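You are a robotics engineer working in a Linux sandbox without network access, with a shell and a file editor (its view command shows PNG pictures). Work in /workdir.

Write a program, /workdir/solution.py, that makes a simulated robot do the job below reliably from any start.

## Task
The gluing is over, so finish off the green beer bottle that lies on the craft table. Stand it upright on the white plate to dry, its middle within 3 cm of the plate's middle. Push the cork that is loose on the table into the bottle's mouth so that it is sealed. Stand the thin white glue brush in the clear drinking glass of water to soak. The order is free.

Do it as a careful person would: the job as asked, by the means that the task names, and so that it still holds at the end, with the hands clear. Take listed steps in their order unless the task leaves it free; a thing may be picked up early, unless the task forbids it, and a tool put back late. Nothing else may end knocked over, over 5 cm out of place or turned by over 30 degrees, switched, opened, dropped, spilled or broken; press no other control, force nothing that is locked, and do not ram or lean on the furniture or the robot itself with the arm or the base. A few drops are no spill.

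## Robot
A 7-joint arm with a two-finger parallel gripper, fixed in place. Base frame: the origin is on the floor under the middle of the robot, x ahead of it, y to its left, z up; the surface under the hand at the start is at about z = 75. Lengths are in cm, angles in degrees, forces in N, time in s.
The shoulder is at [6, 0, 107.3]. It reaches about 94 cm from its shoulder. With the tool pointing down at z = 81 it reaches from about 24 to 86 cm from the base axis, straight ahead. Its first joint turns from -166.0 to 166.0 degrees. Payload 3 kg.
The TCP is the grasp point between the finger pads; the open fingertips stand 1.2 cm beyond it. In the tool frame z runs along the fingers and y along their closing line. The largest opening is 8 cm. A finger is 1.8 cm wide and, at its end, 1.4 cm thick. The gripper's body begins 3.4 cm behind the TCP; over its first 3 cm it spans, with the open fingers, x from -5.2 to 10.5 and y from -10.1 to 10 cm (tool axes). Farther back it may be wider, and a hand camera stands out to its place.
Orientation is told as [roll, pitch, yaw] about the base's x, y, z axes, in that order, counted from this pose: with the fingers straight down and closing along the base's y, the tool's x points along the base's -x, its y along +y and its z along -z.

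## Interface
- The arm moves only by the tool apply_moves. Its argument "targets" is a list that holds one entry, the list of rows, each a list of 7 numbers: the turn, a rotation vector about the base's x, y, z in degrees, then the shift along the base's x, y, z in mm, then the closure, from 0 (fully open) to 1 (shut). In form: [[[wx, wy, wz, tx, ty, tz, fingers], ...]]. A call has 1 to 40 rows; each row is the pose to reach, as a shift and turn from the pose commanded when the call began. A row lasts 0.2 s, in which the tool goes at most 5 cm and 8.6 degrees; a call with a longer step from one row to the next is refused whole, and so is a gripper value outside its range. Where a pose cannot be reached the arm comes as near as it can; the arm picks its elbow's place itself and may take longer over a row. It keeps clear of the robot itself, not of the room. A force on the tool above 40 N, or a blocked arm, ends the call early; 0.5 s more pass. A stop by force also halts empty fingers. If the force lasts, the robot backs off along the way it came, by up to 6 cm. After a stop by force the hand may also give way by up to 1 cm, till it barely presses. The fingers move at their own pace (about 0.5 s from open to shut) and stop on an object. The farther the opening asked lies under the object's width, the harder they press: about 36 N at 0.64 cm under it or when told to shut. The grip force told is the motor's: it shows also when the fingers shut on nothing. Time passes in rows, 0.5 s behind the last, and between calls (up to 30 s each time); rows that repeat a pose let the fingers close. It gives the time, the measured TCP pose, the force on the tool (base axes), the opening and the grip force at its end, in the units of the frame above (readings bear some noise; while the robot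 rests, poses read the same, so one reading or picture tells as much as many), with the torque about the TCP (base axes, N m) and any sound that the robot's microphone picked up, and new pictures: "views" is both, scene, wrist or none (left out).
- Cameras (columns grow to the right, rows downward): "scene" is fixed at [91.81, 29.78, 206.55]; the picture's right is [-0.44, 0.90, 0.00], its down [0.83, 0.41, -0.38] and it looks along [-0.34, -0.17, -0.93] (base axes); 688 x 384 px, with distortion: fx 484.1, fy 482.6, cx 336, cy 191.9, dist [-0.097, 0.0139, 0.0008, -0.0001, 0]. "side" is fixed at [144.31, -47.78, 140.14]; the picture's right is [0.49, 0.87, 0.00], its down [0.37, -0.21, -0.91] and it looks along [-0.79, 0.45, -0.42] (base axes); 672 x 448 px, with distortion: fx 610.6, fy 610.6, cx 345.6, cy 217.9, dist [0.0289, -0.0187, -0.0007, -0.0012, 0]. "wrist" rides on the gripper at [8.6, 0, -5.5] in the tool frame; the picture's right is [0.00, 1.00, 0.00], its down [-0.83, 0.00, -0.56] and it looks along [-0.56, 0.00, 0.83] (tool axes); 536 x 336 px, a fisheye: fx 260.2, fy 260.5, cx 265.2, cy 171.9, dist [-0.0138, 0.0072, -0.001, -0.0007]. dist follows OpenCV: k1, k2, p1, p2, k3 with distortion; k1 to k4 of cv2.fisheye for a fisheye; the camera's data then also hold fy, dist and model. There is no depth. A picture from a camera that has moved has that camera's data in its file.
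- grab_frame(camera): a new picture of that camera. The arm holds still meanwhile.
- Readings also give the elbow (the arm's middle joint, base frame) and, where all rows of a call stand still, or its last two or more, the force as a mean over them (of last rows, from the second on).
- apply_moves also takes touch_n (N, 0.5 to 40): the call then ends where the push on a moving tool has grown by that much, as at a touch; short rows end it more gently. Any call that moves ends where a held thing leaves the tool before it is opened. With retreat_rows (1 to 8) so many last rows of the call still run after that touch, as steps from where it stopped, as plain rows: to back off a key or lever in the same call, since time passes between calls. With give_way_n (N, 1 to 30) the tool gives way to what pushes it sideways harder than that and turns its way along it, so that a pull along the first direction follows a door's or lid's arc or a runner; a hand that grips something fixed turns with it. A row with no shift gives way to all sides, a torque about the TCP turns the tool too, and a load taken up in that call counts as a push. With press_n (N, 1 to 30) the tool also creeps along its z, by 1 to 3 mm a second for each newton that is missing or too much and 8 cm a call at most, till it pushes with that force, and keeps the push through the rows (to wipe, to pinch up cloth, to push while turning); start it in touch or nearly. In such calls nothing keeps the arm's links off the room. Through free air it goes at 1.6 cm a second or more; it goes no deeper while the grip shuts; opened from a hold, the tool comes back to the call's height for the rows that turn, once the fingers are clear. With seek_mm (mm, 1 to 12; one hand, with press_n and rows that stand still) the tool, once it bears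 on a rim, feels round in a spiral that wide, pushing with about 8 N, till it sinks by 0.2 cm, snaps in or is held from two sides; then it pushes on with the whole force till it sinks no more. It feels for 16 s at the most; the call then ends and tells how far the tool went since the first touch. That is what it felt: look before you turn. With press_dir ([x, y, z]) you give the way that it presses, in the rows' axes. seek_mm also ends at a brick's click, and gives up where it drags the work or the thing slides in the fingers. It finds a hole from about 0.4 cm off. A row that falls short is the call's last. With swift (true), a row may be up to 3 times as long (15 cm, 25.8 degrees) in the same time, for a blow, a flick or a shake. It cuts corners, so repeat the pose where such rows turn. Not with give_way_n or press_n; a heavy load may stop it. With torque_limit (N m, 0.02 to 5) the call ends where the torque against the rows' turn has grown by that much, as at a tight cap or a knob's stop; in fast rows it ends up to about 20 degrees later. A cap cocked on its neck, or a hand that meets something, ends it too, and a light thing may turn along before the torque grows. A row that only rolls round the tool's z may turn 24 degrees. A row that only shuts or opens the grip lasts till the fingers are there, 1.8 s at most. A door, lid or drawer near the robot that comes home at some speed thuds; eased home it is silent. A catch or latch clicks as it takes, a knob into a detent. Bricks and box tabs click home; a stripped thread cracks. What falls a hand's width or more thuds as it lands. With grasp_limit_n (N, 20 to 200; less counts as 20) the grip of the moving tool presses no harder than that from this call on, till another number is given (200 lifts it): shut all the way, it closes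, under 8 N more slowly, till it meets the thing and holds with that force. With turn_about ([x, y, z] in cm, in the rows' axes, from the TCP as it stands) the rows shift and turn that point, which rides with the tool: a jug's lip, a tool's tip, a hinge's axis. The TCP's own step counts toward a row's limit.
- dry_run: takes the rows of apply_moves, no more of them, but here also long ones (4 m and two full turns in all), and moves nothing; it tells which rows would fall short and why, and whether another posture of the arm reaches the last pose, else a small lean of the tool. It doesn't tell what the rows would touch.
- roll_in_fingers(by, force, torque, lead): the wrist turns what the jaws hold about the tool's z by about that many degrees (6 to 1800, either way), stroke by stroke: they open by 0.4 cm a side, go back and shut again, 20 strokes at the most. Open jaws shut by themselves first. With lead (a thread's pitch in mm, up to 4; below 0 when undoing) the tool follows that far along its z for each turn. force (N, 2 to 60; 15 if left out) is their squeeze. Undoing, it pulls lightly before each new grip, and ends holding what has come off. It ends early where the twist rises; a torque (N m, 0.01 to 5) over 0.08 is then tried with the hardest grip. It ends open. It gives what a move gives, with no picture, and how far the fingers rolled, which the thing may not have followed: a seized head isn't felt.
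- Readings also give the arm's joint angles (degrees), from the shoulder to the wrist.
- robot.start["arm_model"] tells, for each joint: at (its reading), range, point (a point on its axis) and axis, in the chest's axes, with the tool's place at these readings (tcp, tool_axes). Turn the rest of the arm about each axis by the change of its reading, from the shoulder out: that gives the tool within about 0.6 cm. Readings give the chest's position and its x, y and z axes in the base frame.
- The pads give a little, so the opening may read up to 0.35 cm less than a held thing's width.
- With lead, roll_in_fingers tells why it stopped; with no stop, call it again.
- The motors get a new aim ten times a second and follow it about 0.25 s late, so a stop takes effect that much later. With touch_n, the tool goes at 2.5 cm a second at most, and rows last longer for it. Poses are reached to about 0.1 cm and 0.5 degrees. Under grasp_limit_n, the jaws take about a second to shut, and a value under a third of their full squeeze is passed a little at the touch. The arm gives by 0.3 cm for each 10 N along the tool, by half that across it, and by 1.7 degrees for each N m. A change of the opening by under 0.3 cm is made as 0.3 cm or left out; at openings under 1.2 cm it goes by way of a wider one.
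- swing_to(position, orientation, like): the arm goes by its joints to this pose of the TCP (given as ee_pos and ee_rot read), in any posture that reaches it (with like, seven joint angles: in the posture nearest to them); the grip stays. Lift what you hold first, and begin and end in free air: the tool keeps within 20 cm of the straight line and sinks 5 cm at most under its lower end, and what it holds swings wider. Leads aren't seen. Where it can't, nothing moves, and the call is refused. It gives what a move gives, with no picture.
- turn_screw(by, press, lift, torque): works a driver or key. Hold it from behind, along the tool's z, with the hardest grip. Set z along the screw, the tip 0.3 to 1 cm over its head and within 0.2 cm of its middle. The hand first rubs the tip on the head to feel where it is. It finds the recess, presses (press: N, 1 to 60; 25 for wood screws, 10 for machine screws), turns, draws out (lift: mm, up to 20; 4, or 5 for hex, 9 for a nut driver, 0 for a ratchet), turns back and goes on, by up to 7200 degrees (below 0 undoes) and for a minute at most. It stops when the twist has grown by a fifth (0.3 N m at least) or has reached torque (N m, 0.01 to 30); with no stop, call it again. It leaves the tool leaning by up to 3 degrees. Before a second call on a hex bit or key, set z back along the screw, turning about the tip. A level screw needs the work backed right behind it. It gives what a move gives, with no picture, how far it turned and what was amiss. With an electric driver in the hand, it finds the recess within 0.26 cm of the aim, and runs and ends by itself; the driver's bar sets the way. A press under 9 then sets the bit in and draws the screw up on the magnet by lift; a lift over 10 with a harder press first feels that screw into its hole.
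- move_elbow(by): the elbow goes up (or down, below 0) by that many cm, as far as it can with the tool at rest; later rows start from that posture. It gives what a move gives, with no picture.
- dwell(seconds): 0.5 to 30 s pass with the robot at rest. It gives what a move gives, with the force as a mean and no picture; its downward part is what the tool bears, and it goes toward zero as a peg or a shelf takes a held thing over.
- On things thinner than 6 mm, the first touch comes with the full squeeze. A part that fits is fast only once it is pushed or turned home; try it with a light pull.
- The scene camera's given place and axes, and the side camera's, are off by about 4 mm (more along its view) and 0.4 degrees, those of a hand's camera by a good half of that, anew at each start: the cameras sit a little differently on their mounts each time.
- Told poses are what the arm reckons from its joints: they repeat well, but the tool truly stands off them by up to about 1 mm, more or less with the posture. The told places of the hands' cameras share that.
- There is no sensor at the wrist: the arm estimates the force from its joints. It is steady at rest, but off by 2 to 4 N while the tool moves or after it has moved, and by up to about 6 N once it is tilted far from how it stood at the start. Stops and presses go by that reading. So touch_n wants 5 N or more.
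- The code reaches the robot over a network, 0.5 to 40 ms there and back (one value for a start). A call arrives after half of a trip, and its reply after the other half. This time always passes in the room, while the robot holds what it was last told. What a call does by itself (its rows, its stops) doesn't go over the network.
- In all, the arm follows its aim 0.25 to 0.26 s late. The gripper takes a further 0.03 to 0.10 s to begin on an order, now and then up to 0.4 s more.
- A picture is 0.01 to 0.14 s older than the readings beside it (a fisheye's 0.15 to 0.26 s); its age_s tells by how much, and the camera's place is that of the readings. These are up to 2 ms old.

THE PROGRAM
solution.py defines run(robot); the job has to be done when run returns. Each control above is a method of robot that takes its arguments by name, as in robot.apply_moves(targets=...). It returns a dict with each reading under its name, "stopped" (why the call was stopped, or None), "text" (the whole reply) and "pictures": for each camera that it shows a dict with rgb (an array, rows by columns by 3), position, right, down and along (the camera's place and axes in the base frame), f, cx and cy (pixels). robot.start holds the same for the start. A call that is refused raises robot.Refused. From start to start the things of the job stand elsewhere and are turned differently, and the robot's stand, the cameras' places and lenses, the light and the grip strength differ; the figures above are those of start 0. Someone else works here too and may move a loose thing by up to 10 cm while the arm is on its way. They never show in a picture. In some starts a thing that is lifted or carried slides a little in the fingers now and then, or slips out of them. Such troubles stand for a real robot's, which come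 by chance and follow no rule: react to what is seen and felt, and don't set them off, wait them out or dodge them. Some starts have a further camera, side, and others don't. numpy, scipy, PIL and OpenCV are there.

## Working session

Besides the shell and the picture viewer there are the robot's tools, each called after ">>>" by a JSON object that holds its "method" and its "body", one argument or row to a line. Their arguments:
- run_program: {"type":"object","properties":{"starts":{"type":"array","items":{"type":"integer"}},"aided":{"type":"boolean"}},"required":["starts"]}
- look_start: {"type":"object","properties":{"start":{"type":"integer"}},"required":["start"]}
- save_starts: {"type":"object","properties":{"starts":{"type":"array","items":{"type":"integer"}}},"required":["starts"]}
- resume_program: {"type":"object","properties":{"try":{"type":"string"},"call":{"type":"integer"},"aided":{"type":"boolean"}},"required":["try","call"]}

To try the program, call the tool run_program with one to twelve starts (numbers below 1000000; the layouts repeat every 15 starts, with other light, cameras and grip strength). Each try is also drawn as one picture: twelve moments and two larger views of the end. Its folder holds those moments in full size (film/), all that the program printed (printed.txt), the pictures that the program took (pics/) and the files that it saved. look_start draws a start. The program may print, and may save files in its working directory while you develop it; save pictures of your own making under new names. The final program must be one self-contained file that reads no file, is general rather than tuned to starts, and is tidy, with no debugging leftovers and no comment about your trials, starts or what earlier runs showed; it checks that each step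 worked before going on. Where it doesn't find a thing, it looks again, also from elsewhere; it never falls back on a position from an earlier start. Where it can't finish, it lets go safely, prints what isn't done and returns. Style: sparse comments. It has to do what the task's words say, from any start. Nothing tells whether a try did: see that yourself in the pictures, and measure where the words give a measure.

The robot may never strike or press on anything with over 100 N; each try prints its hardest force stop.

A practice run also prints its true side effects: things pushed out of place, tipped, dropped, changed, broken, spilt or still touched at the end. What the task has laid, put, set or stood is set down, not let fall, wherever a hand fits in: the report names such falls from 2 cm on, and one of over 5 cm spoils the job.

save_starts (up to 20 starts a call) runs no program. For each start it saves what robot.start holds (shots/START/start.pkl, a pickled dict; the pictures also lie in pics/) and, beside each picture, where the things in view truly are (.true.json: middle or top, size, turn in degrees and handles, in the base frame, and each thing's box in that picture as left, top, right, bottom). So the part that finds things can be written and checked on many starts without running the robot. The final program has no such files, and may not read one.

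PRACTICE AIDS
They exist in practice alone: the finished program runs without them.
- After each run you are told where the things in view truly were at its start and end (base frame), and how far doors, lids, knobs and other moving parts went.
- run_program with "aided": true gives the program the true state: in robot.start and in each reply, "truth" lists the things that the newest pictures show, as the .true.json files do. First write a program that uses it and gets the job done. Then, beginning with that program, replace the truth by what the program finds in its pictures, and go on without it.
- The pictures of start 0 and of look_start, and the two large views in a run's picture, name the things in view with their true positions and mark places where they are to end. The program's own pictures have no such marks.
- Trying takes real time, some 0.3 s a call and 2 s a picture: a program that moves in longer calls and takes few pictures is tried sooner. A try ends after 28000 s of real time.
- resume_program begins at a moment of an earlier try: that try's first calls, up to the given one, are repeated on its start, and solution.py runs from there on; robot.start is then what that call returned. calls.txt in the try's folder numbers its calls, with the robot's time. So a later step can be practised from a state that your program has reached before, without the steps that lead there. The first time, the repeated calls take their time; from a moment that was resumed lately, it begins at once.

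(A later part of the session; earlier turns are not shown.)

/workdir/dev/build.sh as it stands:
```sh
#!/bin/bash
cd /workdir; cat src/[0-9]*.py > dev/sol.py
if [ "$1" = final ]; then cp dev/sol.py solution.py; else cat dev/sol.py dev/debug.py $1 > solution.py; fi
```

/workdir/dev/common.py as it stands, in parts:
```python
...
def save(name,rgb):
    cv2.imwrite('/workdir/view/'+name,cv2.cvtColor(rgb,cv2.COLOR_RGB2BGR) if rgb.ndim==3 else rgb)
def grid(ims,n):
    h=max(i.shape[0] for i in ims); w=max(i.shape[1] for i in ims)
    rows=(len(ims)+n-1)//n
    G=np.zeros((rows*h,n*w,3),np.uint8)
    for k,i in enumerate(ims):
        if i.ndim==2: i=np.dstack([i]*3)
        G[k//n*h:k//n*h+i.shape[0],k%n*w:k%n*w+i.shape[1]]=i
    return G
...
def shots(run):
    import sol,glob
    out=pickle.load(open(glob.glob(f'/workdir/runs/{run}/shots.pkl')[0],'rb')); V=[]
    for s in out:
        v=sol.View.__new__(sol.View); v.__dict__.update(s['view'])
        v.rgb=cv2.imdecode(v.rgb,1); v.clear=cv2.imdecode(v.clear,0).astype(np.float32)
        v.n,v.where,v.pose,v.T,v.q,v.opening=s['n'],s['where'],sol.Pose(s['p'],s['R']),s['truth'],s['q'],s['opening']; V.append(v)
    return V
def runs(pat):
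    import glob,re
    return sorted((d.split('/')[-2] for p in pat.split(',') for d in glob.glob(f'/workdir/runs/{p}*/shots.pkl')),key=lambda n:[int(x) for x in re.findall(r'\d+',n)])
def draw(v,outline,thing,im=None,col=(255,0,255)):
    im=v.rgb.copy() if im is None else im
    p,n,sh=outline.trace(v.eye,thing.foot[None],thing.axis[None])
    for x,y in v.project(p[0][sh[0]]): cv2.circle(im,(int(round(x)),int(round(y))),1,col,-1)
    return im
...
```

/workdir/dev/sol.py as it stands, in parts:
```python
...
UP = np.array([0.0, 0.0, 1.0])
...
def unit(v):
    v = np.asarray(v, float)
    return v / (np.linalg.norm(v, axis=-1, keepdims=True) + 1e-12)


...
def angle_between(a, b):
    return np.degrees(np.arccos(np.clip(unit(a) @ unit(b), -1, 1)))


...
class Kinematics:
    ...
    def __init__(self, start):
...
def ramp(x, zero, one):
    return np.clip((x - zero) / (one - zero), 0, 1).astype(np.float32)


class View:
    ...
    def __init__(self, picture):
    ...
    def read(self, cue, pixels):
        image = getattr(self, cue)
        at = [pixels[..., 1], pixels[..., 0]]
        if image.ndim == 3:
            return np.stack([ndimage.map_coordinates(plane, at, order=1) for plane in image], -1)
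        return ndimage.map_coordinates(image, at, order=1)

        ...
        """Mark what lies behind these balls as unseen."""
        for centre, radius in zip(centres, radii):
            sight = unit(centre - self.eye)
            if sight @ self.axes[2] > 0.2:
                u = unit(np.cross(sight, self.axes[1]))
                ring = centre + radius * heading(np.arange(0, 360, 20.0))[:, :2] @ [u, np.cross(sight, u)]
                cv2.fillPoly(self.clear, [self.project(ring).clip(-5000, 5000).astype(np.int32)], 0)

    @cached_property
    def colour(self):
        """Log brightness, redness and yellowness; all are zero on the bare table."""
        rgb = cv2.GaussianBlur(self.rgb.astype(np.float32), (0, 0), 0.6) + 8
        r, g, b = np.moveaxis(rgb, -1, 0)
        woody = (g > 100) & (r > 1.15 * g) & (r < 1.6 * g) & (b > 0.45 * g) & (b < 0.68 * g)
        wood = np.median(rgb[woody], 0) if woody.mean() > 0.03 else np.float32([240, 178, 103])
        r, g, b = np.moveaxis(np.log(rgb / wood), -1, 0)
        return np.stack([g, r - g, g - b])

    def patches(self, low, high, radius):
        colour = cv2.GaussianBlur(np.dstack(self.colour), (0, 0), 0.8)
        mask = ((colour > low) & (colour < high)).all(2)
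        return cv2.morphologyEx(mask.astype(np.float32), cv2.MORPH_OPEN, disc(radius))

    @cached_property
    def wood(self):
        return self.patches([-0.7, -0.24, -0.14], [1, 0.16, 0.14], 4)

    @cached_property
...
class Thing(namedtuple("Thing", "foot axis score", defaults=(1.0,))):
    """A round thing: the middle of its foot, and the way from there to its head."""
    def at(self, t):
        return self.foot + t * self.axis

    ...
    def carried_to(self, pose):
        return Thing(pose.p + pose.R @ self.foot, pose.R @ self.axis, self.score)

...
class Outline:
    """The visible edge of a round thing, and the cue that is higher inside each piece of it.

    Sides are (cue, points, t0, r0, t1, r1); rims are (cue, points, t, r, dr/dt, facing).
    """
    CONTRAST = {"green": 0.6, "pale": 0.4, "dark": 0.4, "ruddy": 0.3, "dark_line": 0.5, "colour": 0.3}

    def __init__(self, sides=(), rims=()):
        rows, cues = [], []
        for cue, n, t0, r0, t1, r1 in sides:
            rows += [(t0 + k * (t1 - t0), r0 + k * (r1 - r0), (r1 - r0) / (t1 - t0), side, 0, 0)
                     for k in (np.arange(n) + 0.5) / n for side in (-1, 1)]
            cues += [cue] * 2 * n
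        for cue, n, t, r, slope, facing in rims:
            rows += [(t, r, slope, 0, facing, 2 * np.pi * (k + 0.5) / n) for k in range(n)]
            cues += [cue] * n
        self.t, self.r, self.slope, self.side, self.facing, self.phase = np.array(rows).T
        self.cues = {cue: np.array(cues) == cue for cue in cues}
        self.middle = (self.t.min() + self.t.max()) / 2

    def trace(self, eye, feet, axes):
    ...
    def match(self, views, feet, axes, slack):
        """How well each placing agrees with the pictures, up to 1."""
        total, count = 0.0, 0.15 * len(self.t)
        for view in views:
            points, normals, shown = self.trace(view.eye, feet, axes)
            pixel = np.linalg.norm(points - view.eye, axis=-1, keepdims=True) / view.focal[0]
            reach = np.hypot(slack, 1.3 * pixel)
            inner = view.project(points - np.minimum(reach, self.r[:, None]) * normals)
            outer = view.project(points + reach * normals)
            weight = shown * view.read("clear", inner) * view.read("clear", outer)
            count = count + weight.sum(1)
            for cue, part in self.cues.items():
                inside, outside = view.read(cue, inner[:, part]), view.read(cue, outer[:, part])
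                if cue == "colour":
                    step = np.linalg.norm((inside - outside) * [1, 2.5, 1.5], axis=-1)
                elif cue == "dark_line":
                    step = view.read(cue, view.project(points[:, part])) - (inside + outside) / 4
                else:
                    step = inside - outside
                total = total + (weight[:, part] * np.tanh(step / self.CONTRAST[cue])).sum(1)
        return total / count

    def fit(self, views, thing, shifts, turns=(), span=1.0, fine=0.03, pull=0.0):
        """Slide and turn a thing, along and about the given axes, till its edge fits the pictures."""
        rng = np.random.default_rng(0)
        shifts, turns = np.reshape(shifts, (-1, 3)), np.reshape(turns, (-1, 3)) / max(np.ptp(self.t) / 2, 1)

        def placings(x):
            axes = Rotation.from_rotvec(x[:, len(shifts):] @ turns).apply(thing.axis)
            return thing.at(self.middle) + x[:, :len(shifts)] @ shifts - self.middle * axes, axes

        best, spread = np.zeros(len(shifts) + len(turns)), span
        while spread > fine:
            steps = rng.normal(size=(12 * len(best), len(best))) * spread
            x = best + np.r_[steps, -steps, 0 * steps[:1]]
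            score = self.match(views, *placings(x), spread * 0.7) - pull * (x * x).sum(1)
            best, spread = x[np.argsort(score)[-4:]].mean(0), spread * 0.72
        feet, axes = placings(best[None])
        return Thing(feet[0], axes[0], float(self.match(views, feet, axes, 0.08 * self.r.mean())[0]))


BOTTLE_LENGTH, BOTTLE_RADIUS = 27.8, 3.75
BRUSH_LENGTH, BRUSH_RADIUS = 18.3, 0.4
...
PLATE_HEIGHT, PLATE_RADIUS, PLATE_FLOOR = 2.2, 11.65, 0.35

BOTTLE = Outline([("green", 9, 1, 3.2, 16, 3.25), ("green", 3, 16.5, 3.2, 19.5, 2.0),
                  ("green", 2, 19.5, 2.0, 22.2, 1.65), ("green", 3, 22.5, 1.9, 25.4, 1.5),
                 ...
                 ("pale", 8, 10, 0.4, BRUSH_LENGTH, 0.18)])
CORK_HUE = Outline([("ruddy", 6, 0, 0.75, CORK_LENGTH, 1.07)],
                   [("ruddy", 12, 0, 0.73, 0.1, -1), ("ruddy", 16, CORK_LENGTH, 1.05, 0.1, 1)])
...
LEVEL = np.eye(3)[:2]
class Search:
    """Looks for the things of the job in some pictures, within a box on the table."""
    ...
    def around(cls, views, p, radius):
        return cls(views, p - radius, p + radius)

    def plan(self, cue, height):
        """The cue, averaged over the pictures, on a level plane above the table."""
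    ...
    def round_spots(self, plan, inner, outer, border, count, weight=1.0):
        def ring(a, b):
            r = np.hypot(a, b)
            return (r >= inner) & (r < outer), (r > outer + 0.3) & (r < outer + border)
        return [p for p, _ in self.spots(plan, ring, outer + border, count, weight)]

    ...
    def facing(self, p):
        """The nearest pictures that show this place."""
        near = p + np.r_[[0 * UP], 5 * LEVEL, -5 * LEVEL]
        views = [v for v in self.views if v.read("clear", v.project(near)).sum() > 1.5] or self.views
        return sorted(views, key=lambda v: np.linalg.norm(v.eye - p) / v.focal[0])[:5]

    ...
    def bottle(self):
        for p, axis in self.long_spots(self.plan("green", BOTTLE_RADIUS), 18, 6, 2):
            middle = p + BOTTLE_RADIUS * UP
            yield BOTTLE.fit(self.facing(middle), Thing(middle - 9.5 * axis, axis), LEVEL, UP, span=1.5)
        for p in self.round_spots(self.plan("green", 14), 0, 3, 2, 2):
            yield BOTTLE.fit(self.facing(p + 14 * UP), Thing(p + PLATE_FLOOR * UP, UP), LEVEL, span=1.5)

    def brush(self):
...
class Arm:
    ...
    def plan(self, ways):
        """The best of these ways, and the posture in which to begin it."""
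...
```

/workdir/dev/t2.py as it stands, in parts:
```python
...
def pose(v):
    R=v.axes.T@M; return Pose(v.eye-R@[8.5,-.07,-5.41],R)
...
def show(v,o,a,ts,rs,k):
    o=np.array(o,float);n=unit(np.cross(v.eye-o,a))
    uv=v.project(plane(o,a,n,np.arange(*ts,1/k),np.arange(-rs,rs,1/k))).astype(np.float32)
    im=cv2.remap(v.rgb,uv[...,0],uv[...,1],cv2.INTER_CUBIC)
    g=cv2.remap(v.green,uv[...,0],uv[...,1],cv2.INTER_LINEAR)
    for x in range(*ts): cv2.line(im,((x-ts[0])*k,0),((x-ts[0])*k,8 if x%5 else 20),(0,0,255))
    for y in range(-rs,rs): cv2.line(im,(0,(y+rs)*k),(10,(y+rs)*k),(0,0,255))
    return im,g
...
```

View /workdir/view/m.png

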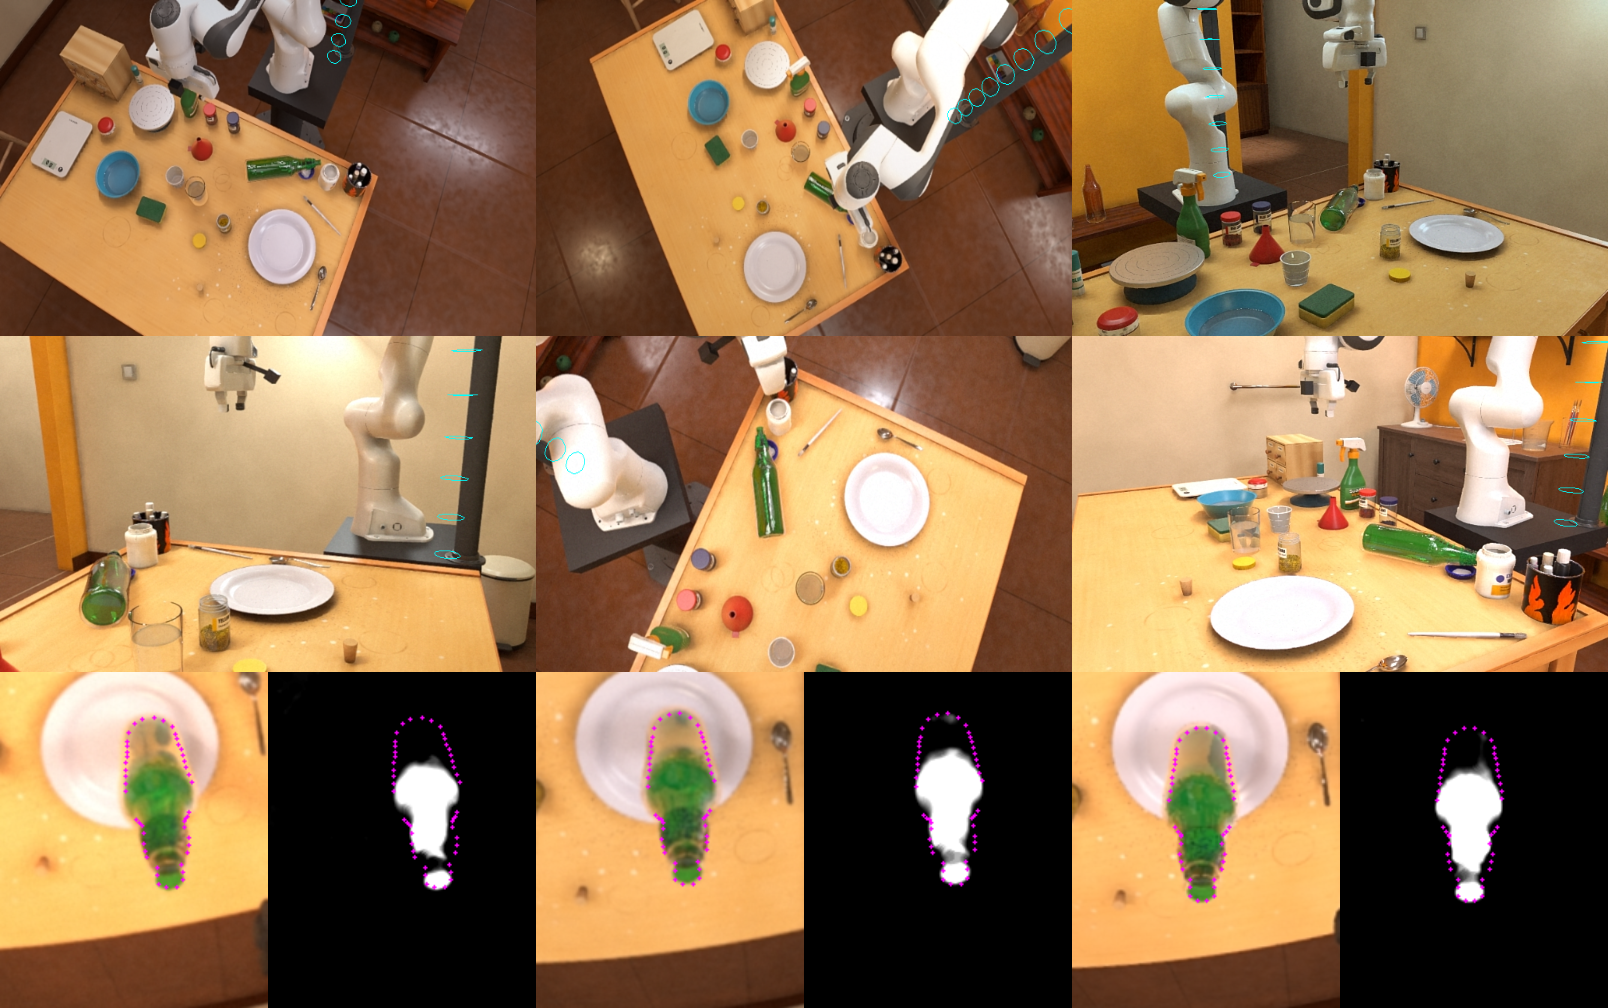

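```bash
cd /workdir && python3 - <<'EOF'
p='src/30_view.py'; s=open(p).read()
s=s.replace('''    @cached_property
    def dark(self):''','''    @cached_property
    def white(self):
        return self.pale * ramp(self.colour[0], -0.55, -0.1)

    @cached_property
    def brown(self):
        light, red, yellow = self.colour
        return (ramp(light, 0.3, 0.15) * ramp(light, -1.7, -1.3)
                * ramp(np.abs(red - 0.14), 0.32, 0.22) * ramp(np.abs(yellow - 0.08), 0.45, 0.33))

    @cached_property
    def dark(self):''')
open(p,'w').write(s)
p='src/40_find.py'; s=open(p).read()
s=s.replace('''rims are (cue, points, t, r, dr/dt, facing).
''','''rims are (cue, points, t, r, dr/dt, facing).
    Gaps are like sides, at places where no such edge may show.
''')
s=s.replace('''"pale": 0.4, "dark": 0.4, "ruddy": 0.3, "dark_line": 0.5, "colour": 0.3}''','''"pale": 0.4, "white": 0.4, "dark": 0.4, "ruddy": 0.3, "dark_line": 0.5, "colour": 0.3}''')
s=s.replace('''    def __init__(self, sides=(), rims=()):
        rows, cues = [], []
        for cue, n, t0, r0, t1, r1 in sides:''','''    def __init__(self, sides=(), rims=(), gaps=()):
        rows, cues = [], []
        for cue, n, t0, r0, t1, r1 in (*gaps, *sides):''')
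s=s.replace('''        self.middle = (self.t.min() + self.t.max()) / 2
''','''        self.in_gap = np.arange(len(rows)) < sum(2 * gap[1] for gap in gaps)
''')
s=s.replace("count = count + weight.sum(1)","count = count + weight @ ~self.in_gap")
s=s.replace('''                    step = np.linalg.norm((inside - outside) * [1, 2.5, 1.5], axis=-1)
''','''                    step = np.linalg.norm((inside - outside) * [1, 2.5, 1.5], axis=-1)
                    step = step * view.read("brown", inner[:, part])
''')
s=s.replace('''                total = total + (weight[:, part] * np.tanh''','''                step = np.where(self.in_gap[part], -np.maximum(step, 0), step)
                total = total + (weight[:, part] * np.tanh''')
s=s.replace("span=1.0, fine=0.03, pull=0.0):","span=1.0, fine=0.03, pull=0.0, pivot=None):")
s=s.replace('''        shifts, turns = np.reshape(shifts, (-1, 3)), np.reshape(turns, (-1, 3)) / max(np.ptp(self.t) / 2, 1)
''','''        pivot = self.t.mean() if pivot is None else pivot
        shifts, turns = np.reshape(shifts, (-1, 3)), np.reshape(turns, (-1, 3)) / max(*np.abs(self.t - pivot), 1)
''')
s=s.replace("return thing.at(self.middle) + x[:, :len(shifts)] @ shifts - self.middle * axes, axes","return thing.at(pivot) + x[:, :len(shifts)] @ shifts - pivot * axes, axes")
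i=s.index('BOTTLE = Outline'); j=s.index('CORK_HUE =')
s=s[:i]+'''SHOULDERS = [("green", 3, 16.5, 3.2, 19.5, 2.0), ("green", 2, 19.5, 2.0, 22.2, 1.65),
             ("green", 3, 22.5, 1.9, 25.4, 1.5), ("green", 2, 26, 0.85, BOTTLE_LENGTH, 0.9)]
BOTTLE = Outline([("green", 9, 1, 3.2, 16, 3.25), *SHOULDERS],
                 [("green", 14, 0.8, 3.1, 0, -1), ("green", 8, BOTTLE_LENGTH, 0.92, 0, 1)])
BOTTLE_TOP = Outline([("green", 3, 12, 3.25, 16, 3.25), *SHOULDERS], [("green", 8, BOTTLE_LENGTH, 0.92, 0, 1)])
BAND = Outline([("green", 16, 22.6, 1.9, 25.2, 1.53)])
NECK = Outline([("green", 6, 22.5, 1.9, 25.4, 1.5), ("green", 5, 26.3, 0.85, BOTTLE_LENGTH, 0.9)],
               [("green", 24, BOTTLE_LENGTH, 0.95, 0, 1)])
BRUSH = Outline([("dark", 5, 0.5, 0.3, 4.6, 0.3), ("white", 5, 4.9, 0.33, 10, 0.4),
                 ("white", 8, 10, 0.4, BRUSH_LENGTH, 0.18)],
                gaps=[("white", 2, 2.8, 0.3, 4.6, 0.3), ("white", 3, 18.5, 0.2, 21.5, 0.2), ("dark", 2, -2.2, 0.3, -0.2, 0.3)])
'''+s[j:]
s=s.replace('''        for p in self.round_spots(self.plan("green", 14), 0, 3, 2, 2):
            yield BOTTLE.fit(self.facing(p + 14 * UP), Thing(p + PLATE_FLOOR * UP, UP), LEVEL, span=1.5)
''','''
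    def standing_bottle(self):
        for p in self.round_spots(self.plan("green", 18), 0, 3, 2, 3):
            yield BOTTLE_TOP.fit(self.facing(p + 18 * UP), Thing(p + PLATE_FLOOR * UP, UP), LEVEL, span=1.5)
''')
open(p,'w').write(s)
EOF
bash dev/build.sh; cd dev; cat > t6.py <<'EOF'
from common import *
from sol import *
import sys
np.set_printoptions(precision=2,suppress=True)
def top(S,name,c,t):
    L=sorted(getattr(S,name)(),key=lambda x:-x.score); b=L[0]
    o=[x for x in L if np.linalg.norm(x.at(t)-b.at(t))>1.5 or x.axis@b.axis<.8]
    return f"{b.score:.2f}/{o[0].score if o else 0:.2f} {(b.at(t)-c)[:2]}"
for r in runs(sys.argv[1]):
    V=shots(r); print(r,end=' ')
    sv=[v for v in V if v.where=='survey'][:11]
    for v in [v for v in V if v.where=='soak_brush/pick'][:2]:
        c=np.array(v.T['glue brush']['centre']); print('| brush',top(Search.around([v],c,21),'brush',c,9.15),end=' ')
    W=[v for v in V if v.where=='stand_bottle/inspect']
    if W:
        c=np.array(W[-1].T['beer bottle']['centre']); S=Search.around(W,c,25); print('| stand',top(S,'standing_bottle',c,13.9),'lying',top(S,'bottle',c,13.9)[:4],end=' ')
        c=np.array(sv[-1].T['beer bottle']['centre']); print('false-stand',top(Search.around(sv,c,50),'standing_bottle',c,13.9)[:4],end=' ')
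    for W in([v for v in V if v.where=='cork_bottle/confirm/inspect'][:2],[v for v in V if v.where=='cork_bottle/pick'][:1]):
        if W: c=np.array(W[-1].T['bottle cork']['centre']); print('| cork',top(Search.around(W,c,14),'cork',c,1.6),end=' ')
    print()
    for v in [v for v in V if v.where=='stand_bottle' and v.fisheye][1:]:
        g=Thing(np.array([-14.8,0,.6]),np.array([1.,0,0])).carried_to(v.pose)
        b=BAND.fit([v],g,[],v.pose.R[:,1],span=.6,fine=.02,pivot=14.8)
        print('    band',round(b.score,2),round(angle_between(b.axis,UP),1),v.T['beer bottle']['tilt'])
EOF
python3 t6.py 007
```

```text
007_start0 | brush 0.64/0.49 [-0.14 -0.28] | stand 0.56/0.00 [ 0.   -0.04] lying 0.16 false-stand 0.22 | cork 0.72/0.49 [-0.11 -0.07] | cork 0.56/0.48 [ 0.01 -0.07] 
    band 0.6 1.1 1
007_start1 | brush 0.62/0.48 [-0.14 -0.52] | stand 0.52/0.00 [-0.05 -0.02] lying 0.19 false-stand 0.27 | cork 0.72/0.56 [0. 0.] | cork 0.64/0.63 [-0.03  0.06] 
    band 0.21 4.0 7
007_start2 | brush 0.60/0.49 [-0.17 -0.45] | stand 0.56/0.00 [ 0.16 -0.09] lying 0.13 false-stand 0.17 | cork 0.73/0.60 [ 0.1  -0.03] | cork 0.64/0.62 [0.09 0.11] 
    band 0.0 11.8 6
007_start3 | brush 0.63/0.53 [-0.13 -0.27] | stand 0.48/0.00 [0.15 0.05] lying 0.14 false-stand 0.30 | cork 0.70/0.49 [0.11 0.09] | cork 0.58/0.48 [0.13 0.06] 
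    band 0.05 4.5 7
007_start4 | brush 0.61/0.52 [-0.03 -0.27] | stand 0.50/0.00 [ 0.14 -0.02] lying 0.14 false-stand 0.28 | cork 0.69/0.48 [ 0.04 -0.02] | cork 0.54/0.46 [0.12 0.02] 
    band 0.73 6.3 4
007_start5 | brush 0.59/0.50 [-0.07 -0.34] | stand 0.35/0.00 [ 0.34 -0.07] lying 0.13 false-stand 0.21 
    band 0.11 4.6 12
007_start7 | brush 0.61/0.43 [-0.32  0.01] | brush 0.59/0.58 [-0.41  0.08] 
007_start8 
```

```bash
cd /workdir/dev && cat > t4.py <<'EOF'
from common import *
from sol import *
ims=[];gs=[]
B=Outline([("green", 16, 22.3, 1.9, 25.5, 1.5)],[("green",40,22.3,1.9,50,1)])
for r in runs('007')[:6]:
    v=[v for v in shots(r) if v.where=='stand_bottle' and v.fisheye][1]
    T=v.T['beer bottle']; z=v.pose.R[:,2]*[1,1,0]; ax=unit(UP-unit(z)*np.tan(np.radians(T['tilt'])))
    b=Thing(np.array(T['centre'])-13.9*ax,ax)
    l,red,y=v.colour
    sp=ramp(y,-.6,-.9)*ramp(l,-.9,-1.4)
    g=np.dstack([(sp*255).astype(np.uint8),(v.green*160).astype(np.uint8),0*sp.astype(np.uint8)]).copy()
    ims.append(draw(v,B,b)[:260,100:430]); gs.append(g[:260,100:430])
save('m.png',grid(ims+gs,6))
EOF
python3 t4.py
```

```text
(no output)
```

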